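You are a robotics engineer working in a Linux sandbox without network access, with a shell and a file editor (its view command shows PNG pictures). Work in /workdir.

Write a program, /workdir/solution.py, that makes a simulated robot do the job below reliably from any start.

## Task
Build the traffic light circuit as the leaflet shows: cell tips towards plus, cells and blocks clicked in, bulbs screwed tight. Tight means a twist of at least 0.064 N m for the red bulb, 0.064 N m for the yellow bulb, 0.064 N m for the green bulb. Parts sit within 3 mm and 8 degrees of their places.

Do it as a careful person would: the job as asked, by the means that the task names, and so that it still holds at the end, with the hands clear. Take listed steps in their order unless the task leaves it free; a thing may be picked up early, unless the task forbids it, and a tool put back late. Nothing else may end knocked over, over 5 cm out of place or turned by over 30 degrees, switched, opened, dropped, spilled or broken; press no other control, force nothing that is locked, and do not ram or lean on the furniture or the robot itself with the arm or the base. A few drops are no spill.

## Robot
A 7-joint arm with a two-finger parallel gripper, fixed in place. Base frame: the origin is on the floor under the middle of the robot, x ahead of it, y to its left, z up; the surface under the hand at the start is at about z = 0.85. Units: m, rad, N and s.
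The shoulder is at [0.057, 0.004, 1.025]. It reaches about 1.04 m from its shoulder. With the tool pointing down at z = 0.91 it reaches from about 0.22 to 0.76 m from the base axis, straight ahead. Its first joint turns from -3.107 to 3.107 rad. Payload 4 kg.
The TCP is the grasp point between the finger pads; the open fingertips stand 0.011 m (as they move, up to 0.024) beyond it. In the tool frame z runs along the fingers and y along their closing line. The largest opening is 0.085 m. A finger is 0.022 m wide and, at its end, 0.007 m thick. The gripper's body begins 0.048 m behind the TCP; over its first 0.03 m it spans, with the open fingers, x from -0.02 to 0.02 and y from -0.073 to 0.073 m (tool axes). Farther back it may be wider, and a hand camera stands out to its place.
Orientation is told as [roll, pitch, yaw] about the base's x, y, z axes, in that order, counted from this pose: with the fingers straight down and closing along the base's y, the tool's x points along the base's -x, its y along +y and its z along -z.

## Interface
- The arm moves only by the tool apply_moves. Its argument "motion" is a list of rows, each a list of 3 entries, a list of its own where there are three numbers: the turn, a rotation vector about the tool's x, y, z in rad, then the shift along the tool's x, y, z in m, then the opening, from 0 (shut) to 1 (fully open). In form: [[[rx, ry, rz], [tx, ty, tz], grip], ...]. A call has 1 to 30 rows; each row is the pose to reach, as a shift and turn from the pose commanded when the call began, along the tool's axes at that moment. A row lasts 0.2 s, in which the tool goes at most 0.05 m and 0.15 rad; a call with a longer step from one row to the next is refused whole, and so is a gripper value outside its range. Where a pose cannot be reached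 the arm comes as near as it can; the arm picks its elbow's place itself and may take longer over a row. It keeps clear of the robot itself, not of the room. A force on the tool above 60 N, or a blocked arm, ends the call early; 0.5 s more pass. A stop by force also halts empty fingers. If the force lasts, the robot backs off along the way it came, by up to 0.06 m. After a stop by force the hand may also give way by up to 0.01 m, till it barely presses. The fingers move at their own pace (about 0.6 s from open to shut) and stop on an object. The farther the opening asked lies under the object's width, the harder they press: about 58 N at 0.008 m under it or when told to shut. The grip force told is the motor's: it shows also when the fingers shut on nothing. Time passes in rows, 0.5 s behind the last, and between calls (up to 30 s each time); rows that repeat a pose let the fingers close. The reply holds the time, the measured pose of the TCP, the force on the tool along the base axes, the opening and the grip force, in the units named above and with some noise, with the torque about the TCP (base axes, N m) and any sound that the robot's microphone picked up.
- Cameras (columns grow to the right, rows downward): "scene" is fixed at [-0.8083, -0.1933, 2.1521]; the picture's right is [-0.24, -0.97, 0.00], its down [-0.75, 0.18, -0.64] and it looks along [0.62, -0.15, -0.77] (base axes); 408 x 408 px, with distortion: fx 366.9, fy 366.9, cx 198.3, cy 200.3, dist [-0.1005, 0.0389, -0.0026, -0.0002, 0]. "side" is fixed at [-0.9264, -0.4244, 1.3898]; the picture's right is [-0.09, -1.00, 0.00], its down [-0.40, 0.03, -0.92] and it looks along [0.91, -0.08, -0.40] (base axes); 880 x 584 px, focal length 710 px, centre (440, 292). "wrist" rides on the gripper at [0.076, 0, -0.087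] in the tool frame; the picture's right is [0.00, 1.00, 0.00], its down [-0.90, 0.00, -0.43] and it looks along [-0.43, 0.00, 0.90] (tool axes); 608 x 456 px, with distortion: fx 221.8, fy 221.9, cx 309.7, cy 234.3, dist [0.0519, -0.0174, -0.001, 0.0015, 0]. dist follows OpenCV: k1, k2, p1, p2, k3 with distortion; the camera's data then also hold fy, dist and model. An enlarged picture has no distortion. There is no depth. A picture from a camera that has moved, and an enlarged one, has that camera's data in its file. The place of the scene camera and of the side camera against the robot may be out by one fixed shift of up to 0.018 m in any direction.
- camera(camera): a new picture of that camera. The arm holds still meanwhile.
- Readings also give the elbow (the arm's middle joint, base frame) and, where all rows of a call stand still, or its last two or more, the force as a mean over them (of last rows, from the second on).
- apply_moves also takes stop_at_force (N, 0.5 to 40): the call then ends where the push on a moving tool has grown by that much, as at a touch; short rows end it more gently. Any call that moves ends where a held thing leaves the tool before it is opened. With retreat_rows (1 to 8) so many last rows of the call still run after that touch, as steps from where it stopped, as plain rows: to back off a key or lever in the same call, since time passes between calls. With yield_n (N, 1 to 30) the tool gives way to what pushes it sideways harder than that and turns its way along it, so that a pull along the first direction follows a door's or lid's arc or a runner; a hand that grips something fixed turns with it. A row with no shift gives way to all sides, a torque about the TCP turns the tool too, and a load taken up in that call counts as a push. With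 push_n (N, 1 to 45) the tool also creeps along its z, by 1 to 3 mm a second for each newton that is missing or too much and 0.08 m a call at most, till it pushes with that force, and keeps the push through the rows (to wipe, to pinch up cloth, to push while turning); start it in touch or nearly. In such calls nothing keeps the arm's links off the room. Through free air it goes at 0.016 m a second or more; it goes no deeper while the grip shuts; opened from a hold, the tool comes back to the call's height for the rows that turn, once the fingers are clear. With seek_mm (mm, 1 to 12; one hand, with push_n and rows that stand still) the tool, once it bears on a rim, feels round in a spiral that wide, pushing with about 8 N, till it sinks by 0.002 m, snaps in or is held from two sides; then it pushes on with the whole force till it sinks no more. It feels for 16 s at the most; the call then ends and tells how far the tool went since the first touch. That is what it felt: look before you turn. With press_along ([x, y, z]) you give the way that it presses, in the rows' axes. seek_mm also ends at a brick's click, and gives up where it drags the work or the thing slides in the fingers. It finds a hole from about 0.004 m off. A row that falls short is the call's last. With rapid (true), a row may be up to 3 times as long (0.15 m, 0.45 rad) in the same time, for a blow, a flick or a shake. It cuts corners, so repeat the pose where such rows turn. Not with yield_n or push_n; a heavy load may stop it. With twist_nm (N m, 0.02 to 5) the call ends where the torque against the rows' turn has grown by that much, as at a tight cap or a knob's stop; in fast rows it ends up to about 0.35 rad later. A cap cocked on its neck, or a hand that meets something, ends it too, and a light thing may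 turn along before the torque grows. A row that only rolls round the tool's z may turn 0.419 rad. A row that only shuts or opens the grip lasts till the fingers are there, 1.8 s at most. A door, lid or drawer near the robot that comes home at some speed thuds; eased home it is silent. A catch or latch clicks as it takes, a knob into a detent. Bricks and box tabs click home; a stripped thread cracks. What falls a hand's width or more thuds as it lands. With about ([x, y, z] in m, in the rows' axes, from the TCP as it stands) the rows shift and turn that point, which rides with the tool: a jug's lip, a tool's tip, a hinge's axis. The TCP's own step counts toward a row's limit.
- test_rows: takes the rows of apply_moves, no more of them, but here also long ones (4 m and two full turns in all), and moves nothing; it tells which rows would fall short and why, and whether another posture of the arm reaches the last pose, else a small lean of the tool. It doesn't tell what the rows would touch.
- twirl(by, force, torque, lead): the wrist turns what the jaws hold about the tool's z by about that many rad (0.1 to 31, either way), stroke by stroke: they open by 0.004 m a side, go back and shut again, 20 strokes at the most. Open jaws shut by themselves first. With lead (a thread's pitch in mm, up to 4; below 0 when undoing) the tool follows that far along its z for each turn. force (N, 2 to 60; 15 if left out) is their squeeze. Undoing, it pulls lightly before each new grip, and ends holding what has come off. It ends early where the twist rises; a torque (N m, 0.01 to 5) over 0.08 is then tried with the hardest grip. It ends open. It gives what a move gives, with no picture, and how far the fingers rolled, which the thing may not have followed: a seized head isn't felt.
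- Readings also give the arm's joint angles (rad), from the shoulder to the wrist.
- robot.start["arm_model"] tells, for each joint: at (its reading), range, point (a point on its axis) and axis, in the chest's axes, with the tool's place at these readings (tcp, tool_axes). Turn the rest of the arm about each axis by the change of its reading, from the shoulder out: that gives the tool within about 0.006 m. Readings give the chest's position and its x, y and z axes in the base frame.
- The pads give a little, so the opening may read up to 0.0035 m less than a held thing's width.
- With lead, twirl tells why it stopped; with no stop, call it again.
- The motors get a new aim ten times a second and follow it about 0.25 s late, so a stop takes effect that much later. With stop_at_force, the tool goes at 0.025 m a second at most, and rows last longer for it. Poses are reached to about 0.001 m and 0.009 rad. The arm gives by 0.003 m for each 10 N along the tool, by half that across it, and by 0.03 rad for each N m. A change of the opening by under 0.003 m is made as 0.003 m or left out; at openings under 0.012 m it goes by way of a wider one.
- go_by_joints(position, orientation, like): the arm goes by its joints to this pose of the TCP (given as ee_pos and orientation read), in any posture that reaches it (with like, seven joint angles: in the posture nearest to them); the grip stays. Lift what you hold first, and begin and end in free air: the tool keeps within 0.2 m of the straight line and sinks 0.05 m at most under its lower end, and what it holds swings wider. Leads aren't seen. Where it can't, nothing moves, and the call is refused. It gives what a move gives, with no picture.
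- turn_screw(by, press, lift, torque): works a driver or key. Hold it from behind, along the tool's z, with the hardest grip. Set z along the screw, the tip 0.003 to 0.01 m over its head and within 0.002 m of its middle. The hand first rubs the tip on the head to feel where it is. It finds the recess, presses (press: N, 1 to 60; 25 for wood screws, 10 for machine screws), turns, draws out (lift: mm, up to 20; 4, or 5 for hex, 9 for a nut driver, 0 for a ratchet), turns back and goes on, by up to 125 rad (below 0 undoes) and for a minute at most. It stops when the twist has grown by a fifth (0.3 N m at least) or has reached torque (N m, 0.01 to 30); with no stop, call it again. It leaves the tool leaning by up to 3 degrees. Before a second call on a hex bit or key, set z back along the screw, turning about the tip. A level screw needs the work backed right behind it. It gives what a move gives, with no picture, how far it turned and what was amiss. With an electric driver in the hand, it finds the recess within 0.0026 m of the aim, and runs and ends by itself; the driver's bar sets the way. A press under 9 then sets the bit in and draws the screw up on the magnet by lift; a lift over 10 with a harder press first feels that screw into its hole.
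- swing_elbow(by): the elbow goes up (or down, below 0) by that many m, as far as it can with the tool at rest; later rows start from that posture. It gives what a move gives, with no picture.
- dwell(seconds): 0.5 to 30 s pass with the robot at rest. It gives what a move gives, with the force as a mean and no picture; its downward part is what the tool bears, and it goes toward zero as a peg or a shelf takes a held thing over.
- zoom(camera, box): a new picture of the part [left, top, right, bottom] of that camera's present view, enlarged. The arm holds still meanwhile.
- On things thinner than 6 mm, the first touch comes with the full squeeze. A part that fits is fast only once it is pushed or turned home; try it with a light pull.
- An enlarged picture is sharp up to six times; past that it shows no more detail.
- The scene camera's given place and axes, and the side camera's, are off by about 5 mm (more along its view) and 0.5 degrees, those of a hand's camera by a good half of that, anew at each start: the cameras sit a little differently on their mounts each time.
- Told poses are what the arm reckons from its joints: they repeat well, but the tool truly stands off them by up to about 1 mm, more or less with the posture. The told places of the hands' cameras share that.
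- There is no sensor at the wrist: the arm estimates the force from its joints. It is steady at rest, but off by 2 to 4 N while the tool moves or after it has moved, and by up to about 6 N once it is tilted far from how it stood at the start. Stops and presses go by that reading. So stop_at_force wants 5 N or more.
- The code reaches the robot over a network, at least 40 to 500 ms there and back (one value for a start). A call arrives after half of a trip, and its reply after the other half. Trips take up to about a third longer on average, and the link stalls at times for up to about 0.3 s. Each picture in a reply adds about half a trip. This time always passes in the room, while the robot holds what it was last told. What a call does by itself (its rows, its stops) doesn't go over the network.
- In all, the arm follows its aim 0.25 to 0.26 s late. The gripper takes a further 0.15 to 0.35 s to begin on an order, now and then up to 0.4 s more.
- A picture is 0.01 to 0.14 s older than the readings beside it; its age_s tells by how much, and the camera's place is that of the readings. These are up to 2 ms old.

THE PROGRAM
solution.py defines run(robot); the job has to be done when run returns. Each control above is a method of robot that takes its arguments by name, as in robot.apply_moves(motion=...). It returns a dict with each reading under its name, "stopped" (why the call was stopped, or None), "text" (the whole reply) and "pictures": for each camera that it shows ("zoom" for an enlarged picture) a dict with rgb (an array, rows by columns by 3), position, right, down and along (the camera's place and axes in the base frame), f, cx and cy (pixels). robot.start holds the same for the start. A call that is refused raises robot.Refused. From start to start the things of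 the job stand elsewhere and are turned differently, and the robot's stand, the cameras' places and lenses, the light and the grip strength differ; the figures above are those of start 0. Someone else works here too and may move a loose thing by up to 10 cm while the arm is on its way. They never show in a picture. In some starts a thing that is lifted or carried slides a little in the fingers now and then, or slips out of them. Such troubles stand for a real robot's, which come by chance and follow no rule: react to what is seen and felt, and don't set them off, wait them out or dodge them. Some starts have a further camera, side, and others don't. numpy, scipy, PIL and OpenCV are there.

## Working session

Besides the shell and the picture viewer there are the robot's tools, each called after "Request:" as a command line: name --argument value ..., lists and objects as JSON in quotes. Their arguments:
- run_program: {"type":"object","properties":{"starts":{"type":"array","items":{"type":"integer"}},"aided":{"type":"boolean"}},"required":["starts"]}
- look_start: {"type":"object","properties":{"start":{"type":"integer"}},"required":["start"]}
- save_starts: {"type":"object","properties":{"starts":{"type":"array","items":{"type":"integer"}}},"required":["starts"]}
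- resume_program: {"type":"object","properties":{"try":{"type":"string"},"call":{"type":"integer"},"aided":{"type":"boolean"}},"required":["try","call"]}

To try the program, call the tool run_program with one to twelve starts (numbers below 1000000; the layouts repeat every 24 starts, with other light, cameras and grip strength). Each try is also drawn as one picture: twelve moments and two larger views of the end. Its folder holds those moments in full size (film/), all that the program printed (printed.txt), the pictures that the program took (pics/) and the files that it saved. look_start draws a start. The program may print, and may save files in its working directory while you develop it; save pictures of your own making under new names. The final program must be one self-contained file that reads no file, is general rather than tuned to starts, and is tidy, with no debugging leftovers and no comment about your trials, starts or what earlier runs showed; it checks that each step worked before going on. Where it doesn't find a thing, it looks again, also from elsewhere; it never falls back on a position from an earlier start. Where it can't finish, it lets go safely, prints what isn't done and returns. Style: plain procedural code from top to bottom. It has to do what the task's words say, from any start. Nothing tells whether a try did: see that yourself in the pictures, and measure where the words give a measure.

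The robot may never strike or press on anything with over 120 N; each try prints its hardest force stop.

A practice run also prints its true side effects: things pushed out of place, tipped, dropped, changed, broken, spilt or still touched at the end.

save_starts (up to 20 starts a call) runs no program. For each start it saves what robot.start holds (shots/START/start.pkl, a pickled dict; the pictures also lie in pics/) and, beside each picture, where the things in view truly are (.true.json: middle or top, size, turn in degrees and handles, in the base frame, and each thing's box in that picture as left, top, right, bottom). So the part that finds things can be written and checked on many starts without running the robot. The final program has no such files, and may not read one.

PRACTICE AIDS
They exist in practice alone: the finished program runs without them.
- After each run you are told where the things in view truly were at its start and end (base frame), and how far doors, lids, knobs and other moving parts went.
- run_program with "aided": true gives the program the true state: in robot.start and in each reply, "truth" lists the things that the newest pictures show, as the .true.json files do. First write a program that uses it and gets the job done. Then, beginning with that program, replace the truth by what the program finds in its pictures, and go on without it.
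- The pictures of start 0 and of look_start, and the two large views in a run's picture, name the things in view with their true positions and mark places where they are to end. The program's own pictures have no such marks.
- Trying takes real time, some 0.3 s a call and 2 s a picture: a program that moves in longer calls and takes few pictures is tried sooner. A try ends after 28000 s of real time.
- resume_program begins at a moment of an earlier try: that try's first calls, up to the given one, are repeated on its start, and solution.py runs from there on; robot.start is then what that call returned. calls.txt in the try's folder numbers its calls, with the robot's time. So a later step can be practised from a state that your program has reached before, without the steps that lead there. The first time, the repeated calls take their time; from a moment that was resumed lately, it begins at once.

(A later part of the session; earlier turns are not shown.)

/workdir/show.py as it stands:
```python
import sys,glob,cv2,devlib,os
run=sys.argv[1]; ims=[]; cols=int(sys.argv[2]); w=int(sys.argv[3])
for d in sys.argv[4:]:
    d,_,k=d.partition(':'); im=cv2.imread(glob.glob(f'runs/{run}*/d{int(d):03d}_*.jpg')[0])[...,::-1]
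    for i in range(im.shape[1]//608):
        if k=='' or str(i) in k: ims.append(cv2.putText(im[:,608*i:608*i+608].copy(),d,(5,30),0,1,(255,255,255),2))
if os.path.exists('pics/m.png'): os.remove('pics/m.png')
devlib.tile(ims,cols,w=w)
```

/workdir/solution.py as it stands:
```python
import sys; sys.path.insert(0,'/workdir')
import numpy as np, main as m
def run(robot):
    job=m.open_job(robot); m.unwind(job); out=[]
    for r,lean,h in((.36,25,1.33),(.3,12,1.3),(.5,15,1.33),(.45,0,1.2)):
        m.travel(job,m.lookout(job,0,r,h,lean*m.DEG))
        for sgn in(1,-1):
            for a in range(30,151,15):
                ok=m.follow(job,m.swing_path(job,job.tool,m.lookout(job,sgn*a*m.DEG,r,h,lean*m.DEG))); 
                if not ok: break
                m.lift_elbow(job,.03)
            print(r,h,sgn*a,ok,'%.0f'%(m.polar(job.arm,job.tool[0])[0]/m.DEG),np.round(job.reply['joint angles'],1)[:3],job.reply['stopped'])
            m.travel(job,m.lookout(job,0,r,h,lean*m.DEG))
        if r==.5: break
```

```bash
cd /workdir && cat src/60_room.py src/65_space.py src/70_plan.py
```

```text
# ---------------------------------------------------------------- what stands in the way

CELL_SIZE, MAP_HALF = 2.5 * MM, 1.15
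LEVELS = TABLE + np.r_[np.arange(0, 60, 5), np.arange(60, 160, 10), np.arange(160, 361, 25)] * MM


def map_cells(points):
    """Column and row of the map under each point, with fractions."""
    return (points[..., :2] + MAP_HALF) / CELL_SIZE


def shapes_of(kind, pose):
    return [place(pose, piece.points) for piece in kind.pieces]


def known_shapes(job, without=None):
    """The board, the trays and the parts that lie about, as convex shapes."""
    shapes = [box_corners(base.pose, *box) for base in (job.board, *job.trays) for box in base.boxes]
    for part in job.parts:
        if part.pose is not None and part is not without:
            shapes += shapes_of(part.kind, part.pose)
    return shapes


def ground_shown(job, view):
    """For each pixel, the top of the table, tray, board or part that it shows; inf where it shows something else."""
    tops = np.zeros(view.rgb.shape[:2], np.float32)
    for shape in sorted(job.surveyed, key=lambda shape: shape[:, 2].max()):
        pixels, depths = project(view, shape)
        if depths.min() > 0.03 and np.abs(pixels).max() < 1500:
            cv2.fillConvexPoly(tops, hull_of(pixels), shape[:, 2].max())
    spill = 2 * int(3.5 * MM * pixels_per_metre(view, view.pose[0] + 0.45 * view.pose[1][:, 2])) + 3
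    near, table = cv2.dilate(tops, np.ones((spill, spill))), colour_map(job, view, "table") > 0.5
    bare = cv2.morphologyEx((table | (near > 0)).astype(np.uint8), cv2.MORPH_OPEN, np.ones((3, 3)))
    return np.where(bare, np.where(table & (tops == 0), TABLE, near), np.inf)


def behind_front_edge(job, cells, bare):
    """Which cells lie behind the table's front edge: the longest side of its top that faces the robot."""
    _, labels = cv2.connectedComponents(cv2.morphologyEx(bare.astype(np.uint8), cv2.MORPH_OPEN, np.ones((9, 9))))
    top = labels == np.bincount(labels[labels > 0]).argmax()
    corners = cv2.convexHull(cells[top.ravel()].astype(np.float32))[:, 0]
    sides = np.roll(corners, -1, 0) - corners
    inward = unit(sides)[:, ::-1] * [-1, 1]
    front = (length(sides) * (((corners - job.arm.foot[:2]) * inward).sum(1) > 0)).argmax()
    return (cells - corners[front]) @ inward[front] > 12 * MM


def map_clutter(job, views):
    """Heights that things unknown may have: the lowest level at which pictures see past them."""
    count = int(2 * MAP_HALF / CELL_SIZE)
    cells = grid(np.arange(count), np.arange(count))[:, ::-1] * CELL_SIZE - MAP_HALF
    grounds = [ground_shown(job, view) for view in views]
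    heights = np.full(len(cells), LEVELS[-1], np.float32)
    left = length(cells - job.board.pose[0][:2]) < 0.8
    for level in LEVELS:
        points = np.c_[cells[left], np.full(left.sum(), level)]
        clear, blocked, known = np.zeros((3, len(cells)))
        for view, tops in zip(views, grounds):
            pixels, seen = in_sight(view, points)
            columns, rows = np.rint(pixels[seen]).astype(int).T
            shown, which = tops[rows, columns], np.flatnonzero(left)[seen]
            clear[which] += shown < level + MM
            blocked[which] += np.isinf(shown)
            known[which] += np.isfinite(shown)
        free = (clear >= np.clip(blocked, 1, 2)) | (known > 3 * blocked)
        if level == TABLE:
            free |= ~behind_front_edge(job, cells, ((blocked == 0) & (known > 1)).reshape(count, count))
        heights[free] = level
        left &= ~free
    heights = cv2.morphologyEx(heights.reshape(count, count), cv2.MORPH_OPEN, np.ones((3, 3)))
    return cv2.morphologyEx(cut_to_tops(views, heights), cv2.MORPH_CLOSE, np.ones((7, 7)))


def cut_to_tops(views, heights):
    """Lowers each low thing to the highest level at which the pictures agree on many of its edges."""
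    tones = [np.log(cv2.GaussianBlur(view.rgb[..., 0], (0, 0), 1.0).astype(np.float32) + 25) for view in views]
    labels, _ = ndimage.label(heights > LEVELS[1] - MM)
    for label, box in enumerate(ndimage.find_objects(labels), 1):
        box = tuple(slice(max(side.start - 3, 0), side.stop + 3) for side in box)
        mine, patch = labels[box] == label, heights[box]
        if max(mine.shape) * CELL_SIZE > 0.4:
            continue
        rows, columns = np.mgrid[box][:, :len(mine), :mine.shape[1]] * CELL_SIZE - MAP_HALF
        levels, counts = LEVELS[LEVELS < min(patch[mine].max(), TABLE + 0.15)], []
        for level in levels:
            points = np.stack([columns, rows, np.full(rows.shape, level)], -1)
            layers = np.array([from_above(view, points, tone) for view, tone in zip(views, tones)])
            slopes = np.stack(np.gradient(layers, axis=(1, 2)), -1)
            looks = np.isfinite(slopes).all(-1).sum(0)
            slopes = np.nan_to_num(slopes / (length(slopes)[..., None] + 0.03))
            agreed = cv2.blur(length(slopes.sum(0)) / np.maximum(looks, 3), (3, 3)) > 0.5
            counts.append((agreed & mine & (patch > level)).sum())
        top = max([TABLE, *levels[np.array(counts) >= max(12, 0.3 * max(counts))]])
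        if top < TABLE + 0.065:
            patch[mine] = np.minimum(patch[mine], top + 6 * MM)
    return heights


# ---------------------------------------------------------------- room for the hand

MARGINS = -2, 0, 2, 4, 7
MARGIN_PRICES = np.array([np.inf, 10, 4, 1.2, 0.3, 0])
HOVER = 45 * MM


def chart_room(job, without=None):
    """Height maps of all things but one part, with cells of half the size, each widened by one of MARGINS (cells)."""
    if job.clutter is None:
        job.clutter = map_clutter(job, job.far_views)
    heights = cv2.resize(job.clutter, None, fx=2, fy=2, interpolation=cv2.INTER_NEAREST)
    known = np.zeros_like(heights)
    for shape in sorted(known_shapes(job, without), key=lambda shape: shape[:, 2].max()):
        cv2.fillConvexPoly(known, hull_of(2 * map_cells(shape) + 0.5), shape[:, 2].max())
    heights = np.maximum(heights, known)
    job.room = [(cv2.dilate if margin > 0 else cv2.erode)(heights, cv2.getStructuringElement(
        cv2.MORPH_ELLIPSE, (2 * abs(margin) + 1,) * 2)) for margin in MARGINS]


def margins_kept(job, poses, points, headroom):
    """For each pose, how many of the widened maps the points stay above."""
    kept, size = np.full(len(poses[0]), len(MARGINS)), len(job.room[0])
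    for first in range(0, len(kept), 500):
        positions, rotations = (part.astype(np.float32) for part in select(poses, slice(first, first + 500)))
        spots = rotations @ points.T.astype(np.float32) + positions[..., None]
        columns, rows = np.clip((spots[:, :2] + MAP_HALF) * (2 / CELL_SIZE) + 1, 0, size - 1).astype(np.int32).swapaxes(0, 1)
        cells, heights, owners = (rows * size + columns).ravel(), spots[:, 2].ravel() - headroom, None
        for level in reversed(range(len(MARGINS))):
            low = np.flatnonzero(heights < job.room[level].ravel()[cells])
            cells, heights, owners = cells[low], heights[low], low // len(points) if owners is None else owners[low]
            kept[first + owners] = level
    return kept


def fingertip(gap):
    """How far the fingertips stand beyond the TCP."""
    return np.sqrt(0.057 ** 2 - (gap / 2 - 0.0055) ** 2) - 0.033


def skin(low, high, step):
    points = grid(*[np.linspace(a, b, int(np.ceil((b - a) / step)) + 1) for a, b in zip(low, high)])
    return points[((points == low) | (points == high)).any(1)] * MM


def hand_points(gap):
    """Points on the fingers, the gripper, its camera and the wrist, in the tool frame."""
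    tip, y = fingertip(gap) / MM, gap / 2 / MM
    finger = np.vstack([skin((-11, y, tip - 27), (11, y + 7, tip), 5.5), skin((-7, y + 7, tip - 39), (7, y + 13, tip - 7), 8),
                        skin((-18, y + 2, tip - 57), (18, y + 31, tip - 39), 18), skin((-21, 40, -95), (21, 70, -62), 21),
                        skin((-21, y + 20, -62), (21, y + 42, -42), 22)])
    camera = skin((-3, -15, -3), (28, 15, 28), 11) @ turn(Y * 25 * DEG) + np.array([75, 0, -115]) * MM
    body = lathe(*[(41, z) for z in range(-98, -140, -18)], *[(50, z) for z in range(-150, -361, -30)], sides=12)
    return np.vstack([finger, finger * [1, -1, 1], camera, body, skin((-23, -44, -98), (23, 44, -45), 22),
                      skin((-56, -15, -123), (-30, 15, -80), 15), skin((35, -49, -168), (75, 49, -132), 20)])


def way_out(pose):
    """The most upright direction in which the open fingers slide off a part."""
    closing = pose[1][..., 1]
    return unit(Z - closing[..., 2:] * closing)


def hand_prices(job, tools, gap):
    """How awkward each tool pose is, for its tilt, the arm's reach and the room round it; inf if impossible."""
    low_side, skew, plumb = tools[1][:, 2].T
    spare = np.minimum(*[posture(job.arm, shifted(tools, way_out(tools) * rise))[1] for rise in (0, HOVER)])
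    prices = np.where(spare > 0, 2 * np.maximum(0.25 - spare, 0), np.inf)
    prices += (np.arccos(np.clip(-plumb, -1, 1)) / (60 * DEG)) ** 2 * np.where(low_side < 0, 1.8, 1) + 6 * skew ** 2
    kept = np.full(len(prices), len(MARGINS))
    for rise in (0, HOVER / 3, HOVER):
        tried = np.isfinite(prices) & (kept > 0) & ((rise == 0) | (np.abs(skew) > 0.06))
        poses = select(shifted(tools, way_out(tools) * rise), tried)
        kept[tried] = np.minimum(kept[tried], margins_kept(job, poses, hand_points(gap), 1.4 * MM))
    return prices + MARGIN_PRICES[kept]


def way_over(job, goal):
    """Poses up from the tool and across to above the goal, no higher than the things on the way ask for."""
    points = hand_points(job.gap)
    if job.held:
        points = np.vstack([points, *shapes_of(job.held.kind, job.hold)])
    low, high = sorted((job.tool[0][2], goal[0][2]))
    least = high if job.room is None else low + 0.03 * (length((goal[0] - job.tool[0])[:2]) > 0.1)
    for level in np.r_[np.arange(least, 1.27, 0.02), max(least, 1.27)]:
        start, end = (within_reach(job.arm, shifted(pose, Z * max(level - pose[0][2], 0))) for pose in (job.tool, goal))
        path = swing_path(job, start, end)
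        fine = [pose for a, b in zip([start] + path, path) for pose in between(a, b, 0.01, 0.05)]
        if job.room is None or margins_kept(job, stack(fine), points, 15 * MM).min() == len(MARGINS):
            break
    return between(job.tool, start) + [start] * int(apart(job.tool, start)[0] > 0.01) + path


def travel(job, goal):
    """Goes up, across and down to the goal."""
    for attempt in range(4):
        if attempt == 2 or abs(job.reply["joint angles"][2]) > 2:
            unwind(job)
        there = follow(job, way_over(job, goal))
        if job.reply["stopped"]:
            break
        lift_elbow(job, 0.07 if there else 0.02)
        if there and (apart(job.tool, goal)[0] < 3 * MM or move(job, goal, 0.025)):
            return
        if job.reply["stopped"]:
            break
    raise Trouble(f"the arm did not get there: {job.reply['stopped'] or 'out of reach'}")


# ---------------------------------------------------------------- choosing grips and places

SPARE_GAP = 8 * MM
OBLIQUE_PRICE = 9
LYING = np.column_stack([Y, Z, X])


def grips_of(kind):
    """Ways to hold a part: the tool's poses in its frame, the width held and a price for a poor hold."""
    ways = {"cell": [(X, 26, 0, (10, 7, 4), (-17, -12, -7, -3, 0, 3, 7, 12, 17), 0), (Z, 50, 0, (10, 7, 4), (-4, 0, 4), 1)],
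            "bulb": [(X, 26.6, 0, (6, 3.5), (-3, 0, 3), 0), (Z, 45, -6.6, (8, 5), (-5, 0, 5), 2.5)]
            }.get(kind.family, [(X, 24, 0, (7, 4, 1), (-6, 0, 6), 0), (Y, 40, 0, (7, 4, 1), (-6, 0, 6), 0.1)])
    grips = []
    for closing, width, middle, depths, shifts, price in ways:
        alongs = [X] if closing is Z else turn(closing * np.arange(0, 181, 7.5)[:, None] * DEG) @ -Z
        for along, side, depth, shift in product(alongs, (-1, 1), depths, shifts):
            axes = np.column_stack([np.cross(side * closing, along), side * closing, along])
            position = closing * middle * MM + axes @ [shift * MM, 0, depth * MM - fingertip(width * MM)]
            grips.append((position, axes, width * MM, price + 0.06 * (depths[0] - depth) + 0.03 * abs(shift)))
    positions, rotations, widths, prices = stack(grips)
    return Record(poses=(positions, rotations), widths=widths, prices=prices)


def rolled_towards(pose, direction):
    """A round part's pose, rolled about its axis to have its x nearest to the direction."""
    x, y, _ = direction @ pose[1]
    return pose[0], pose[1] @ turn(Z * np.arctan2(y, x))


def grip_prices(job, kind, pose, grips, most_tilt, most_skew):
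    """For each grip, the lowest price of having the hand on a part at this pose, and the tool's pose for it."""
    count = 36 if is_round(kind) else 2
    twins = pose[1] @ turn(Z * np.arange(count)[:, None] * 2 * np.pi / count)
    tools = chain((pose[0], twins[:, None]), grips.poses)
    upright = (-tools[1][..., 2, 2] > np.cos(most_tilt)) & (np.abs(tools[1][..., 2, 1]) < np.sin(most_skew))
    prices = np.full(upright.shape, np.inf)
    for width in np.unique(grips.widths):
        tried = upright & (grips.widths == width)
        if tried.any():
            prices[tried] = hand_prices(job, select(tools, tried), width + SPARE_GAP)
    return prices.min(0), select(tools, (prices.argmin(0), np.arange(len(grips.widths))))


def pose_of(spot):
    return chain(spot.base.pose, spot.slot)


def holes_for(job, kind):
    """Spots in the trays where a part of this kind stands upright."""
    if kind is CELL:
        return []
    bulb = is_bulb(kind)
    return [Record(base=tray, slot=shifted((hole, np.eye(3)), Z * (16 if bulb else 10) * MM), use="stand", price=1.0)
            for tray in job.trays for hole in (tray.plan.bulbs if bulb else tray.plan.blocks)]


def beds_for(job, part, rests):
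    """Free spots on the most open stretches of the trays for the part in these rests: (rotation, price) pairs."""
    corners = np.vstack(shapes_of(part.kind, ORIGIN))
    others = [other.pose[0] for other in job.parts if other is not part and other.pose is not None]
    spots = []
    for tray in job.trays:
        things = [place(invert(tray.pose), point) for point in others] + [*tray.plan.bulbs, *tray.plan.nubs, Z]
        points = grid([-70, 0, 70], [-55, 0, 55], [0]) * MM
        room = np.minimum(length(points[:, None] - things).min(1), 0.08) - 0.1 * length(points)
        room -= 0.1 * np.abs(polar(job.arm, place(tray.pose, points))[1] - 0.5)
        for point, (rest, price), yaw in product(points[np.argsort(-room)[:2]], rests, range(0, 360, 45)):
            slot = point - Z * (corners @ rest[2]).min(), turn(Z * yaw * DEG) @ rest
            spots.append(Record(base=tray, slot=slot, use="lay", price=price, value=0.0))
    return [spot for spot in spots if is_free(job, part.kind, spot)]


def is_free(job, kind, spot):
    """Whether nothing lies on a tray where the part would go."""
    reach = np.vstack(shapes_of(kind, (np.zeros(3), pose_of(spot)[1])))[::4] * [1, 1, 0]
    points = np.vstack([reach * share for share in (0.3, 0.7, 1.0)]) + Z * (TRAY_TOP - pose_of(spot)[0][2])
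    return margins_kept(job, stack([(pose_of(spot)[0], np.eye(3))]), points, -2 * MM)[0] > 3


def spot_prices(job, part, spot, grips):
    """As grip_prices, for putting the part at a spot; into the board it goes only with the hand near upright."""
    prices, tools = grip_prices(job, part.kind, pose_of(spot), grips, (26 if spot.use == "fit" else 61) * DEG, 8 * DEG)
    return prices + (spot.use == "fit") * 24 * (1 + tools[1][:, 2, 2]), tools


def rate_spots(job, part, grips):
    """The spots where the part may go next, each with the price of the way from there on, and each grip's best."""
    spots = [Record(base=job.board, slot=part.slot, use="fit", price=0.0)]
    spots += [spot for spot in holes_for(job, part.kind) if is_free(job, part.kind, spot)]
    spots += beds_for(job, part, [(LYING, 1.2)] if is_round(part.kind) else [(turn(Y * np.pi / 2), 1.2), (turn(X * np.pi / 2), 2)])
    table = np.array([spot_prices(job, part, spot, grips)[0] for spot in spots])
    fees = np.array([spot.price + 0.5 * length(pose_of(spot)[0] - part.pose[0]) for spot in spots])
    values = np.r_[0, np.full(len(spots) - 1, np.inf)]
    for _ in range(3):
        values[1:] = (fees + (table + grips.prices + (table + values[:, None]).min(0)).min(1))[1:]
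    for spot, value in zip(spots, values):
        spot.value = value
    return spots, table + values[:, None]


def retry_prices(part, tools):
    """What speaks against tool poses like those that have failed on this part."""
    return sum(3 * ((length(tools[0] - position) < 12 * MM) & ((tools[1] * rotation).sum((1, 2)) > 2.9))
               for position, rotation in part.failed_grips)


def square_grips(job, part):
    """Plans for taking the part square between the pads: price, tool's pose, width, the spots rated and the one in mind."""
    kind, grips = part.kind, grips_of(part.kind)
    spots, onward = rate_spots(job, part, grips)
    pose = rolled_towards(part.pose, np.cross(Z, part.pose[1][:, 2])) if is_round(kind) else part.pose
    for slant in np.vstack([np.zeros(3), np.eye(3), -np.eye(3)]) * 13 * DEG:
        prices, tools = grip_prices(job, kind, (pose[0], pose[1] @ turn(slant)), grips, 63 * DEG, 32 * DEG)
        prices += grips.prices + onward.min(0) + 9 * length(slant) + retry_prices(part, tools)
        k = prices.argmin()
        yield Record(price=prices[k], tool=select(tools, k), width=grips.widths[k], spots=spots,
                     spot=spots[onward[:, k].argmin()], square=True)


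def oblique_grips(job, part):
    """Plans for pinching the part from whatever side has room, to carry it as it lies onto open ground."""
    points, spots = np.vstack(shapes_of(part.kind, part.pose)) - part.pose[0], beds_for(job, part, [(part.pose[1], 0)])
    for yaw, tilt in product(range(0, 360, 10), (0, -25, 25)):
        axes = turn(Z * yaw * DEG) @ DOWN @ turn(Y * tilt * DEG)
        local = points @ axes
        ends = local[[local[:, 1].argmin(), local[:, 1].argmax()]]
        width = ends[1, 1] - ends[0, 1]
        shifts = grid(np.arange(-14, 15, 3.5), [0], (9, 6.5, 4)) * MM + [0, ends[:, 1].mean(), -fingertip(width)]
        tools = place((part.pose[0], axes), shifts), np.tile(axes, (len(shifts), 1, 1))
        prices = hand_prices(job, tools, width + SPARE_GAP) + retry_prices(part, tools) + 150 * (shifts[0, 2] - shifts[:, 2])
        prices += OBLIQUE_PRICE + 400 * np.maximum(np.abs(shifts[:, :1] - ends[:, 0]).max(1) - 5 * MM, 0)
        yield Record(price=prices.min(), tool=select(tools, prices.argmin()), width=width, spots=spots, spot=None, square=False)


def choose_grip(job, part):
    plans = list(square_grips(job, part))
    if min(plan.price for plan in plans) > OBLIQUE_PRICE:
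        plans += [plan for plan in oblique_grips(job, part) if plan.spots]
    best = min(plans, key=lambda plan: plan.price)
    if best.price == np.inf:
        raise Moved("there is no room for the hand to take it")
    return best


def choose_spot(job, part, plan):
    """The best spot for the part as it sits in the hand, with its slot turned the way that it is to go in; or None."""
    spots, grip = plan.spots, Record(poses=stack([invert(job.hold)]), widths=np.array([job.gap]))
    offers = [spot_prices(job, part, spot, grip) for spot in spots]
    totals = [prices[0] + spot.value - 3.5 * (spot is plan.spot) for spot, (prices, _) in zip(spots, offers)]
    k = np.argmin(totals)
    if totals[k] == np.inf:
        return None
    slot = chain(invert(spots[k].base.pose), chain(select(offers[k][1], 0), job.hold))
    return Record(base=spots[k].base, slot=slot, use=spots[k].use, choice=spots[k])
```

```bash
cd /workdir && cat src/50_parts.py; cat dev_run.py; cat lg.sh mkdev.sh
```

```text
# ---------------------------------------------------------------- shapes of the parts

def lathe(*profile, sides=24):
    """Corners of a round piece along z, from (radius, height) pairs in mm."""
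    angles = np.arange(sides) * 2 * np.pi / sides
    return np.array([(r * np.cos(a), r * np.sin(a), z) for r, z in profile for a in angles]) * MM


def rounded_box(half, radius):
    corner = np.array(half) - radius + radius * np.vstack([np.eye(3), unit(1 - np.eye(3)), unit(np.ones(3))])
    return (grid(*[[-1, 1]] * 3)[:, None] * corner).reshape(-1, 3) * MM


def make_kind(family, colour, pieces, heart=0.0):
    """A part as convex pieces stacked along z; the first piece is its body, with its middle at heart."""
    return Record(family=family, colour=colour, heart=Z * heart * MM, name=f"{colour} {family}",
                  pieces=[Record(colour=name, points=points) for name, points in pieces],
                  spans=np.array([(points[:, 2].min(), points[:, 2].max()) for _, points in pieces]))


def block_kind(family, colour, body, *tops):
    pin = lathe((0.8, -22), (1.9, -20), (1.9, -10), sides=8)
    pins = [("brass", pin + Y * side * 9.5 * MM) for side in (-1, 1)]
    return make_kind(family, colour, [(body, rounded_box((11.9, 19.9, 9.9), 1.4)), *tops, *pins])


LIGHTS = ("red", "yellow", "green")
GLASS = lathe((8.9, -16), (12.9, -5), (13.3, 1), (13.1, 6), (11.4, 10), (8.3, 13.5), (4.3, 15.8))
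CELL = make_kind("cell", "round", [("teal", lathe((12.2, -25), (13, -24.2), (13, 8.4))),
                                   ("white", lathe((13, 8.4), (13, 22.8), (12.2, 23.6))),
                                   ("metal", lathe((3.5, 23.6), (3.5, 25), sides=8))], heart=-8)
FUSE = block_kind("fuse block", "blue", "blue", ("metal", lathe((3, -10), (3, 10), sides=8)[:, [0, 2, 1]] + Z * 13 * MM))
HOLDERS = [block_kind("holder", c, c, ("metal", lathe((9.6, 10), (9.6, 23.8))), ("metal", lathe((9.7, 23.9))),
                      ("bore", lathe((7.15, 23.95)))) for c in LIGHTS]
BULBS = [make_kind("bulb", c, [(c, GLASS), ("brass", lathe((3, -29), (6.3, -26), (6.3, -16), sides=12))]) for c in LIGHTS]
BUTTONS = [block_kind("button block", c, "black", ("metal", lathe((9.3, 10), (9.3, 12.9))), ("metal", lathe((9.3, 12.95))),
                      (c, lathe((7.4, 13), (7.4, 17.5), (5.9, 19)))) for c in LIGHTS]
KINDS = [CELL, FUSE, *HOLDERS, *BULBS, *BUTTONS]


def is_bulb(kind):
    return kind.family == "bulb"


def is_round(kind):
    return kind is CELL or is_bulb(kind)


# ---------------------------------------------------------------- finding a part's pose

def ground(job, points):
    """Height of the table, tray or board under each point."""
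    heights = np.full(points.shape[:-1], TABLE)
    for base in (*job.trays, job.board):
        heights[covers(base.pose, base.half, points)] = base.pose[0][2]
    return heights


def drawn(job, view, kind, positions, rotations, scale):
    """For each pose, a picture of which piece shows where (1 is the body, 0 the rest)."""
    corners = []
    for piece in kind.pieces:
        points = piece.points @ rotations.transpose(0, 2, 1) + positions[:, None]
        if piece.colour == "brass":
            points[..., 2] = np.maximum(points[..., 2], ground(job, points.mean(1))[:, None])
        corners.append(np.clip(((project(view, points)[0] + 0.5) * scale - 0.5) * 16, -3e4, 3e4).astype(np.int32))
    eye = ((view.pose[0] - positions) * rotations[:, :, 2]).sum(-1)[:, None]
    orders = np.argsort(-np.maximum(kind.spans[:, 0] - eye, eye - kind.spans[:, 1]), axis=1).tolist()
    labels = np.zeros((len(positions), *np.round(np.array(view.rgb.shape[:2]) * scale).astype(int)), np.uint8)
    for k, order in enumerate(orders):
        for index in order:
            cv2.fillConvexPoly(labels[k], cv2.convexHull(corners[index][k]), index + 1, cv2.LINE_4, 4)
    return labels


def hull_of(pixels):
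    return cv2.convexHull(np.clip(np.rint(pixels), -9000, 9000).astype(np.int32))


def colour_map(job, view, name):
    if not hasattr(view, "colours"):
        on_board = np.zeros(view.rgb.shape[:2], np.float32)
        pixels, depths = project(view, plane_points(job.board.pose, BOARD_HALF, 0.01).reshape(-1, 3))
        if depths.min() > 0.03:
            cv2.fillConvexPoly(on_board, hull_of(pixels), 1)
        view.colours = colours_of(view.rgb, job.balance, on_board)
    return view.colours["yellow" if name == "brass" else name]


def pixels_per_metre(view, point):
    return view.focal[0] / project(view, point)[1]


def likeness(job, views, kind, point):
    """A function that tells, for many poses near the point, how well each explains the pictures."""
    tables = []
    for view in views:
        scale = min(1.0, 1 / (1.2 * MM * pixels_per_metre(view, point)))
        body = colour_map(job, view, kind.pieces[0].colour)
        gains = [0 * body]
        for piece in kind.pieces:
            has = colour_map(job, view, piece.colour)
            if piece.colour in ("metal", "bore"):
                shine = (has - np.median(has[::4, ::4])) * (piece.colour == "metal")
                gains.append(np.maximum(shine, 0.6 * body) - 0.5 * colour_map(job, view, "wood"))
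            else:
                lacks = (1 - has) * (1 - colour_map(job, view, "dim") * (piece.colour != "yellow"))
                gains.append((has - lacks) * (1 if has is body or piece.colour == "white" else 2))
        gains.append(-body)
        size = tuple(np.round(np.array(view.rgb.shape[1::-1]) * scale).astype(int))
        tables.append((view, scale, np.stack([cv2.resize(g, size, interpolation=cv2.INTER_AREA).ravel() for g in gains])))

    def scores(positions, rotations):
        total = 0
        for view, scale, gains in tables:
            labels = drawn(job, view, kind, positions, rotations, scale)
            rows = labels.reshape(-1, labels.shape[2])
            rows[(cv2.dilate(rows, np.ones((5, 5), np.uint8)) > 0) & (rows == 0)] = len(gains) - 1
            total = total + np.take_along_axis(gains, labels.reshape(len(labels), -1), 0).sum(1)
        return total / len(tables)

    return scores


def heart_of(job, views, colour, point, lift):
    """The middle of the part-sized patch of this colour that all pictures show near the point, lying on the ground."""
    steps = np.arange(-24, 25, 2) * MM
    points = grid(point[0] + steps, point[1] + steps, lift + np.arange(4, 26, 3) * MM)
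    points[:, 2] += ground(job, points)
    total, inside = 0, 1
    for view in views:
        small = cv2.resize(colour_map(job, view, colour), None, fx=0.25, fy=0.25, interpolation=cv2.INTER_AREA)
        size = MM * pixels_per_metre(view, point) / 4
        pixels = project(view, points.reshape(len(steps), -1, 3))[0] / 4 - 0.375
        patch = cv2.GaussianBlur(small, (0, 0), 8 * size) - cv2.GaussianBlur(small, (0, 0), 24 * size)
        total = total + sample(patch, pixels).ravel()
        inside = inside * sample(small, pixels).ravel()
    weights = (inside + 1e-6) * (length(points - points[total.argmax()]) < 30 * MM)
    return weights @ points / weights.sum()


def edge_marks(job, view, kind, pose, reach):
    """Where the pieces' outlines are seen, and how many places on them were looked at."""
    labels = drawn(job, view, kind, pose[0][None], pose[1][None], 1.0)[0]
    size = MM * pixels_per_metre(view, pose[0])
    side, stride = 4, max(0.2 * size, 0.5)
    count = max(int(reach / MM * size / stride), 3) + side
    offsets = np.arange(-count, count + 1) * stride
    marks, looked = [], 0
    for index, piece in enumerate(kind.pieces):
        corners = project(view, place(pose, piece.points))[0].astype(np.float32)
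        ring = cv2.convexHull(corners, returnPoints=False)[:, 0]
        ring = np.r_[ring, ring[0]]
        sides = np.diff(corners[ring], axis=0)
        runs = np.r_[0, np.cumsum(length(sides))]
        at = np.arange(0.5 * size, runs[-1], 1.2 * size)
        points = np.stack([np.interp(at, runs, piece.points[ring, k]) for k in range(3)], 1)
        normals = unit(sides[np.searchsorted(runs, at) - 1])[:, ::-1] * [1, -1]
        pixels, _ = project(view, place(pose, points))
        inner = np.clip(np.rint(pixels - 2 * normals).astype(int), 0, np.array(labels.shape[::-1]) - 1)
        shown = (labels[inner[:, 1], inner[:, 0]] == index + 1) & (inner > 0).all(1) & (inner + 1 < labels.shape[::-1]).all(1)
        shown &= place(pose, points)[:, 2] > ground(job, place(pose, points)) - 2 * MM
        if not shown.any():
            continue
        points, normals, pixels = points[shown], normals[shown], pixels[shown]
        lines = pixels[:, None] + normals[:, None] * offsets[:, None]
        has = sample(colour_map(job, view, piece.colour), lines)
        if piece.colour in ("red", "green", "teal", "blue", "black"):
            has = np.maximum(has, 0.5 * sample(colour_map(job, view, "dim"), lines))
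        has = ndimage.uniform_filter1d(has, 3, axis=1)
        rgb = np.log(ndimage.gaussian_filter1d(sample(view.rgb, lines).astype(np.float32), 1, axis=1) + 25)
        jump = length(rgb[:, side + 1:1 - side] - rgb[:, side - 1:-1 - side])
        found, strength = peaks(jump * np.clip(has[:, :-2 * side] - 0.8 * has[:, 2 * side:] + 0.05, 0, 0.6))
        good, main = strength > 0.03, piece.colour not in ("metal", "brass")
        looked += len(good) * main
        marks.append(Record(view=view, points=points[good], normals=normals[good], main=main, strengths=strength[good],
                            pixels=(pixels + normals * found[:, None] * stride)[good]))
    return marks, looked


def fit_edges(job, views, kind, pose, spread=(0.01,) * 3 + (0.3,) * 3, axes=ORIGIN[1]):
    """Draws the pose onto the outlines seen; also tells the share of them that it then matches."""
    for reach in (3 * MM, 2 * MM, 1.2 * MM, 0.8 * MM):
        found = [edge_marks(job, view, kind, pose, reach) for view in views]
        marks = [mark for some, _ in found for mark in some]
        if not any(mark.main for mark in marks):
            return pose, 0.0
        pose = nudged(pose, solve(lambda change: misses(nudged(pose, change, axes), marks), spread, reach / 4), axes)
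    slack = max(0.5 * MM, 0.7 / pixels_per_metre(views[0], pose[0]))
    close = np.abs(misses(pose, [mark for mark in marks if mark.main])) < slack
    return pose, close.sum() / sum(looked for _, looked in found)


def laid_flat(rotation):
    """The rotation with its most upright axis made plumb."""
    axis = rotation[:, np.abs(rotation[2]).argmax()]
    return turn_onto(axis, Z * np.sign(axis[2])) @ rotation


def search_pose(job, views, kind, heart, guesses):
    """The pose near heart, or near one of the guesses, that explains the pictures best."""
    scores, random = likeness(job, views, kind, heart), np.random.default_rng(1)
    rotations = Rotation.random(300 if is_round(kind) else 1200, random_state=1).as_matrix()
    hearts = np.tile(heart, (len(rotations), 1))
    for keep, shift, angle in ((30, 2.5 * MM, 0.15), (16, 2 * MM, 0.12), (8, MM, 0.08), (4, 0.6 * MM, 0.04)):
        best = np.argsort(-scores(hearts - rotations @ kind.heart, rotations))[:keep]
        noise = random.normal(size=(240, 6)) * (np.arange(240) >= keep)[:, None]
        hearts = np.resize(hearts[best], (240, 3)) + noise[:, :3] * shift
        rotations = turn(noise[:, 3:] * angle) @ np.resize(rotations[best], (240, 3, 3))
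    best = scores(hearts - rotations @ kind.heart, rotations).argmax()
    rolls = [rotations[best] @ turn(Y * quarter * np.pi / 2) for quarter in range(0, 4, 2 if is_round(kind) else 1)]
    starts = [(hearts[best] - rotation @ kind.heart, rotation) for rotation in rolls + [laid_flat(roll) for roll in rolls]]
    poses, shares = zip(*[fit_edges(job, views, kind, pose) for pose in starts + guesses])
    values = scores(*stack(poses)) * (0.5 + np.array(shares))
    values[is_round(kind) & (stack(poses)[1][:, 2, 2] < -0.7)] *= 0.5
    best = values.argmax()
    return Record(kind=kind, pose=poses[best], share=shares[best], value=values[best])


def cropped(job, view, point, radius):
    """The part of a picture round a point, or None if the picture does not show it."""
    pixel, seen = in_sight(view, point)
    if not (seen and in_sight(view, point + 0.5 * radius * unit(grid(*[[-1.0, 1.0]] * 3)))[1].all()):
        return None
    low = np.maximum(pixel - radius * pixels_per_metre(view, point), 0).astype(int)
    high = (pixel + radius * pixels_per_metre(view, point)).astype(int)
    box = slice(low[1], high[1]), slice(low[0], high[0])
    colour_map(job, view, "wood")
    return Record(**{**vars(view), "rgb": view.rgb[box], "centre": view.centre - low,
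                     "colours": {name: values[box] for name, values in view.colours.items()}})


def patches(job, views, colour):
    """Points where the pictures show a part-sized patch of this colour, the likeliest first."""
    step = 3 * MM
    points = plane_points((job.board.pose[0] + Z * 2 * MM, np.eye(3)), (0.7, 0.7), step)
    layers = [from_above(view, points, colour_map(job, view, colour)) for view in views]
    has = np.nan_to_num(middle_of(layers))
    if colour == "black":
        has[covers(chain(job.board.pose, level_pose(0, CELL_ROW * MM, 0, 0)), (0.068, 0.024), points)] = 0
    score = cv2.GaussianBlur(has, (0, 0), 7 * MM / step) - 1.3 * cv2.GaussianBlur(has, (0, 0), 24 * MM / step)
    found = (score == cv2.dilate(score, np.ones((11, 11)))) & (score > 0.1)
    found &= (np.abs(polar(job.arm, points)[1] - 0.57) < 0.33) & (np.isfinite(layers).sum(0) > 1)
    return points[found][np.argsort(-score[found])]


def widest_spread(views, point, count):
    """Of the views, those that see the point sharpest and from the most different sides."""
    chosen = []
    while len(chosen) < min(count, len(views)):
        def worth(view):
            gaps = [length(unit(view.pose[0] - point) - unit(other.pose[0] - point)) for other in chosen]
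            return min(gaps + [0.5]) * pixels_per_metre(view, point) ** 2
        chosen.append(max(views, key=worth))
    return chosen


def identify(job, views, kinds, point, lift=0.0, guesses=()):
    """The part of these kinds, all of one body colour, that best explains the patch at the point."""
    views = widest_spread([crop for crop in (cropped(job, view, point, 0.05) for view in views) if crop], point, 3)
    if len(views) < 2:
        return Record(share=0.0, value=0.0)
    heart = heart_of(job, views, kinds[0].pieces[0].colour, point, lift)
    return max((search_pose(job, views, kind, heart, list(guesses)) for kind in kinds), key=lambda match: match.value)


"dev wrapper: logs and saves pictures"
import sys,os,time,pickle,traceback; sys.path.insert(0,'/workdir')
import numpy as np, cv2
import main as m, devlib
N=[0]; J=[None]
def desc(tool):
    t=np.degrees(np.arccos(min(1,-tool[1][2,2]))); return '%+.0f/%.0f'%(t*(1 if tool[1][2,0]>=0 else -1),np.degrees(np.arcsin(abs(tool[1][2,1]))))
def log(*a):
    j=J[0]; print('%6.1f'%(j.reply.get('clock',0) if j else 0),*a,flush=True)
def wrap(name,after=None,before=None):
    f=getattr(m,name)
    def g(*a,**k):
        b=before(*a,**k) if before else None
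        try: r=f(*a,**k)
        except m.Trouble:
            if after and name in('look_at_hand','reach_for'): dump(name+'_bad')
            raise
        if after: after(r,b,*a,**k)
        return r
    setattr(m,name,g)
VIEWS=[]
def dump(tag,n=1,kind=None,pose=None):
    j=J[0]; N[0]+=1; ims=[]
    for i,v in enumerate(VIEWS[-n:]):
        devlib.save('d%03d_%s_%d'%(N[0],tag,i),v,kind=kind and kind.name,fit=pose,hold=getattr(j,'hold',None),balance=getattr(j,'balance',None),bases=[b.pose for b in(j.board,*j.trays)])
        ims.append(devlib.overlay(j,v,kind,pose) if kind else v.rgb)
    cv2.imwrite('d%03d_%s.jpg'%(N[0],tag),np.hstack(ims)[...,::-1]); return 'd%03d'%N[0]
def mm(v): return np.round(np.array(v)*1000,1).tolist()
def versus(kind,pose):
    T=[t for t in TRUTH.values() if t['name'].replace('bulb holder','holder') in kind.name or t['name']==kind.name]
    if not T: return ''
    c=devlib.true_centre(kind,pose); t=min(T,key=lambda t:np.linalg.norm(c-t['centre']))
    return 'err%s tt%s'%(np.round((c-t['centre'])*1000).astype(int).tolist(),t['tilt'])
TRUTH={}
def a_view(r,b,job,pic):
    J[0]=job; VIEWS.append(r); del VIEWS[:-40]
class Spy:
    def __init__(s,r): s.r=r
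    def __getattr__(s,n):
        f=getattr(s.r,n)
        if n not in('zoom','camera'): return f
        def g(**k):
            reply=f(**k)
            if reply.get('truth'): TRUTH.clear(); TRUTH.update(enumerate(reply['truth']))
            return reply
        return g
wrap('make_view',a_view)
SH=[None]
def a_fit(r,b,*a,**k): SH[0]=(r[1],a[2],r[0])
wrap('fit_edges',a_fit)
LASTID=[None]
wrap('identify',lambda r,b,*a:LASTID.__setitem__(0,r))
wrap('calibrate',lambda r,b,job,v:log('calibrate %.2f'%r,mm(job.board.pose[0]),mm(job.mount_error[0]),np.round(m.turn_of(job.mount_error[1])/m.DEG,2)))
def a_survey(r,b,job):
    log('survey',[mm(t.pose[0][:2]) for t in job.trays],'missing',[p.kind.name for p in job.parts if p.pose is None])
    cv2.imwrite('map%d.jpg'%job.surveys,devlib.show_heights(job,job.room[1],half=(0.65,0.36))[...,::-1])
    os.makedirs('sv%d'%job.surveys,exist_ok=True)
    for i,v in enumerate(VIEWS[-38:]): devlib.save('sv%d/%02d'%(job.surveys,i),v,balance=job.balance,bases=[b.pose for b in(job.board,*job.trays)])
wrap('survey',a_survey)
def a_look_for(r,b,job,part,point):
    f=LASTID[0]; f=f if f and f.share else None
    log('look_for',part.kind.name,r,f and '%s sh%.2f v%.0f tilt%.0f r%.2f'%(f.kind.name if f.kind is not part.kind else '',f.share,f.value,np.degrees(np.arccos(f.pose[1][2,2])),m.polar(job.arm,f.pose[0])[1]),f and mm(f.pose[0]-point),versus(part.kind,part.pose) if r else '',dump('look',3,f and f.kind,f and f.pose))
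wrap('look_for',a_look_for)
wrap('choose_grip',lambda r,b,job,part:r and log('  grip %.1f w%.0f %s m%d > %s'%(r.price,r.width*1000,desc(r.tool),m.margins_kept(job,m.stack([r.tool]),m.hand_points(r.width+m.SPARE_GAP),0.0014)[0],r.spot.use if r.square else 'OBLIQUE')))
wrap('choose_spot',lambda r,b,job,part,s:r and log('  spot',r.use,desc(m.chain(m.pose_of(r),m.invert(job.hold)))))
wrap('reach_for',lambda r,b,job,part,tool,w:log('  reached sh%.2f'%SH[0][0],mm(job.tool[0]-tool[0]),job.reply['stopped'] or '',dump('reach',1,part.kind,SH[0][2])))
wrap('take',lambda r,b,job,part:log('  took gap %.1f %.0fN'%(job.gap*1000,job.reply['grip_force']),job.reply['stopped'] or '','q3 %.2f'%job.reply['joint angles'][2]))
def a_hand(r,b,job):
    k=job.held.kind; p=m.chain(r.tool,job.hold)
    log('  hand sh%.2f'%m.fit_edges(job,[r],k,p,m.UNMOVED)[1],mm(job.hold[0]-b[0]),np.round(m.turn_of(job.hold[1]@b[1].T)/m.DEG,1).tolist(),versus(k,p),dump('hand',1,k,p))
wrap('look_at_hand',a_hand,lambda job:job.hold)
FF=[None]
wrap('fit_flat',lambda r,b,*a:FF.__setitem__(0,r))
wrap('refit',lambda r,b,job,base,v:log('    refit',base.name[:5],'%d/%d'%FF[0][1:],mm((FF[0][0][0]-b[0])[:2]),'%.2f'%np.degrees(m.wrap(m.yaw_of(FF[0][0])-m.yaw_of(b)))),lambda job,base,v:base.pose)
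G=[None]
wrap('line_up',lambda r,b,job,s:G.__setitem__(0,r))
def a_follow(r,b,job,poses,**o):
    if 'seek_mm' in o: log('  SOUGHT left %.1f'%((job.tool[0][2]-G[0][0][2])*1000),mm(job.tool[0]-b[0]),(job.reply['stopped'] or '')[:60],job.sounds)
    elif job.reply['stopped'] and 'stop_at_force' not in o: log('  STOPPED',job.reply['stopped'][:90],np.round(job.reply['wrist_force']).tolist(),mm(job.tool[0]))
wrap('follow',a_follow,lambda job,*a,**k:job.tool)

wrap('touch_down',lambda r,b,job,goal:log('  touch left %.1f'%((job.tool[0][2]-goal[0][2])*1000),np.round(job.reply['wrist_force']).tolist(),'' if r else 'NOTHING FELT',job.sounds))
def a_seated(r,b,job,p):
    seat=m.chain(job.board.pose,p.slot)
    log('seated',p.kind.name,r,'fast' if p.fast else '','c%.2f dz%.1f'%(m.coloured_share(job,VIEWS[-1],p.kind,seat),(SH[0][2][0][2]-seat[0][2])*1000),versus(p.kind,seat),dump('seat',1,p.kind,seat))
wrap('looks_seated',a_seated)
class Cap(BaseException): pass
CAP=2900
FM=[0]
def a_keep(r,b,job,reply):
    if reply.get('clock',0)>CAP: raise Cap()
    FM[0]=max(FM[0],reply['wrist_force'][2])
    if reply.get('heard') and reply['heard']!='snap': log('    HEARD',reply['heard'])
    if 'out of reach' in reply['text'] and 'short by' in reply['text']: log('    SHORT',reply['text'].split('out of reach')[1][33:120].split('\n')[0],np.round(reply['joint angles'],1).tolist())
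    if 'fingers rolled' in reply: log('  twirl',reply['fingers rolled'],reply['stopped'],mm(job.tool[0])[2])
wrap('keep',a_keep)
wrap('press',lambda r,b,job,f:log('  pressed',r,'sank %.1f'%((b-job.tool[0][2])*1000),'max %.0f now %.0f'%(FM[0],job.reply['wrist_force'][2])),lambda job,f:(FM.__setitem__(0,0),job.tool[0][2])[1])
wrap('twist_felt',lambda r,b,job:log('  twist %.2f'%r))
wrap('unwind',lambda r,b,job:log('  UNWIND from',np.round(b,2).tolist(),'to',np.round(job.reply['joint angles'],2).tolist()),lambda job:job.reply['joint angles'])
def a_inspect(r,b,job,parts,point,radius):
    for p in parts:
        seat=m.chain(job.board.pose,p.slot)
        log('inspect',p.kind.name,'in' if p.seen_in else 'NOT IN','fast' if p.fast else '',mm(p.pose[0]-seat[0]),'%.0fdeg'%np.degrees(np.arccos(min(1,p.pose[1][:,2]@seat[1][:,2]))),'sh%.2f c%.2f'%(m.fit_edges(job,VIEWS[-3:],p.kind,p.pose,m.IN_LINE)[1],np.median([m.coloured_share(job,v,p.kind,p.pose) for v in VIEWS[-3:]])),dump('insp',3,p.kind,p.pose) if len(parts)==1 else '')
    if len(parts)>1: dump('final',3)
wrap('inspect',a_inspect)
def run(robot):
    t=time.process_time(); w=time.time()
    try: m.run(Spy(robot))
    except Cap: print('CAP')
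    except Exception: print(traceback.format_exc()[-600:])
    log('cpu %.0f wall %.0f'%(time.process_time()-t,time.time()-w))
#!/bin/sh
# compact log: lg.sh RUN [from] [to]
awk -v a=${2:-0} -v b=${3:-99999} '{t=($1+0>0)?$1+0:t} t>=a&&t<=b' runs/$1/log.txt | grep -v -E "refit|  spot|took|hand sh.* \[0.0, 0.0, 0.0\]|twist" | sed -E 's/^ *([0-9]+)\.[0-9] +/\1 /; s/, /,/g; s/\.0\b//g; s/look_for/LF/; s/ block//; s/  +/ /g; s/the twist at the wrist rose to the torque asked for/T/; s/stopped in row 2: //' | cut -c1-120
#!/bin/sh
# freezes the present source into a dev solution.py
cd /workdir && python3 build.py && printf 'import sys; sys.path.insert(0,"/workdir")\nimport io,contextlib\nfrom dev_run import run as _run\ndef run(robot):\n    with open("log.txt","w") as f, contextlib.redirect_stdout(f): _run(robot)\n    print("".join(l for l in open("log.txt") if not l[:6].strip().replace(".","").isdigit())[-700:])\n' > solution.py
```

```bash
cd /workdir && sed -i 's/^SWEEP = .*/SWEEP = -150 * DEG, 60 * DEG/' src/80_look.py && ./mkdev.sh && cat build.py && ./lg.sh 023_start8 | grep -n -B6 -A6 "met something" | head -70
```

```text
import glob,sys
src=''.join(open(f).read() for f in sorted(glob.glob('/workdir/src/*.py'))).rstrip()+'\n'
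open('/workdir/main.py','w').write(src)
if 'final' in sys.argv: open('/workdir/solution.py','w').write(src)
42-421 grip 5.9 w40 +9/3 m3 > lay
43-430 reached sh0.78 [-0.4,-0.7,1.4] d029
44-431 hand sh0.47 [0.1,-0.5,0.1] [0,-0.1,0] err[2,0,0] tt104 d030
45-449 touch left -0.4 [2,-1,-0] 
46-463 LF red holder True sh0.60 v722 tilt91 r0.57 [1.4,0.4,0.9] err[2,1,0] tt90 d032
47-463 grip 3 w40 +61/2 m5 > stand
48:red holder: the fingers met something on the way down
49-496 LF red holder True sh0.69 v799 tilt90 r0.57 [0.4,-0.4,0.3] err[2,1,1] tt90 d034
50-496 grip 3 w40 -38/1 m5 > stand
51-514 reached sh0.89 [-1.6,-1,0.1] d035
52-516 hand sh0.73 [0.9,-1.5,0.9] [-0.1,0.3,-0.1] err[2,1,-1] tt90 d036
53-523 touch left -0.5 [-0,2,-1] 
54-537 LF red holder True sh0.75 v827 tilt90 r0.57 [0.3,0.3,0.8] err[2,1,0] tt90 d038
55-537 grip 2.9 w40 +60/0 m5 > stand
56:red holder: the fingers met something on the way down
57-567 LF red holder True sh0.54 v677 tilt90 r0.57 [0.5,0.3,0] err[2,1,0] tt90 d040
58-567 grip 3 w40 -37/1 m5 > stand
59-583 reached sh0.85 [-0.7,-1.2,1] d041
60-585 hand sh0.71 [-0.2,-0.7,0.4] [0,-0,-0.1] err[1,1,0] tt90 d042
61-593 touch left -0.3 [1,1,-1] 
62-607 LF red holder True sh0.65 v751 tilt90 r0.57 [1.8,-0.2,0.2] err[2,1,0] tt90 d044
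63-607 grip 2.9 w40 +60/1 m5 > stand
64:red holder: the fingers met something on the way down
65-637 LF red holder True sh0.63 v746 tilt90 r0.57 [0.8,-0.3,0.1] err[2,0,0] tt90 d046
66-637 grip 3 w40 -38/1 m5 > stand
67-red holder: it no longer lies as it did
68-660 LF red holder False None None d048
69-red holder: it is not where it was looked for
70-740 survey [[172.1,-650.9],[581.2,-239.4]] missing ['green button']
```

```bash
cd /workdir && sed -n 1,400p runs/023_start8/log.txt | awk '$1+0>440 && $1+0<530' | cut -c1-200; ls runs/023_start8 | head -30 | tr '\n' ' '; grep -n "" runs/023_start8/calls.txt | awk -F'[: ]+' '1' | sed -n 1,5p
```

```text
 445.2   hand sh0.69 [0.0, 0.0, 0.0] [0.0, 0.0, 0.0] err[1, 1, -1] tt90 d031
 445.2     refit tray 76/84 [0.4, -0.6] -0.22
 449.6   touch left -0.4 [2.0, -1.0, -0.0]  
 463.2 look_for red holder True  sh0.60 v722 tilt91 r0.57 [1.4, 0.4, 0.9] err[2, 1, 0] tt90 d032
 463.2   grip 3.0 w40 +61/2 m5 > stand
 471.3     refit tray 296/377 [0.3, 0.3] 0.14
 496.6 look_for red holder True  sh0.69 v799 tilt90 r0.57 [0.4, -0.4, 0.3] err[2, 1, 1] tt90 d034
 496.6   grip 3.0 w40 -38/1 m5 > stand
 505.0     refit tray 190/321 [-0.2, 0.4] -0.16
 514.5   reached sh0.89 [-1.6, -1.0, 0.1]  d035
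 516.3   hand sh0.73 [0.9, -1.5, 0.9] [-0.1, 0.3, -0.1] err[2, 1, -1] tt90 d036
 518.1   took gap 40.0 55N  q3 -0.02
 518.1   spot lay -38/0
 519.3   hand sh0.76 [0.0, 0.0, 0.0] [0.0, 0.0, 0.0] err[1, 1, 0] tt90 d037
 519.3     refit tray 66/84 [-0.8, -0.3] 0.52
 523.7   touch left -0.5 [-0.0, 2.0, -1.0]  
calls.txt d001_look.jpg d001_look_0.pkl d001_look_1.pkl d001_look_2.pkl d002_reach.jpg d002_reach_0.pkl d003_hand.jpg d003_hand_0.pkl d004_hand.jpg d004_hand_0.pkl d005_look.jpg d005_look_0.pkl d005_look_1.pkl d005_look_2.pkl d006_reach.jpg d006_reach_0.pkl d007_hand.jpg d007_hand_0.pkl d008_hand.jpg d008_hand_0.pkl d009_seat.jpg d009_seat_0.pkl d010_look.jpg d010_look_0.pkl d010_look_1.pkl d010_look_2.pkl d011_reach.jpg d011_reach_0.pkl d012_hand.jpg 1:1 1.1 s apply_moves
2:2 5.7 s go_by_joints
3:3 6.8 s apply_moves
4:4 7.1 s camera
5:5 9.5 s apply_moves
```

```bash
cd /workdir && awk '$2+0>468 && $2+0<490' runs/023_start8/calls.txt; python3 show.py 023_start8 3 500 032:0 033 035 && ls runs/023_start8/film | head -20
```

```text
286 469.5 s apply_moves
287 471.3 s apply_moves
288 471.6 s zoom
289 472.6 s apply_moves
290 476.3 s apply_moves
291 479.3 s swing_elbow
292 479.5 s zoom
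293 482.8 s apply_moves
294 484.3 s apply_moves
295 488.6 s apply_moves
00_0s.png
01_57s.png
02_90s.png
03_185s.png
04_290s.png
05_450s.png
06_625s.png
07_859s.png
08_1090s.png
09_1354s.png
10_1668s.png
11_2030s.png
```

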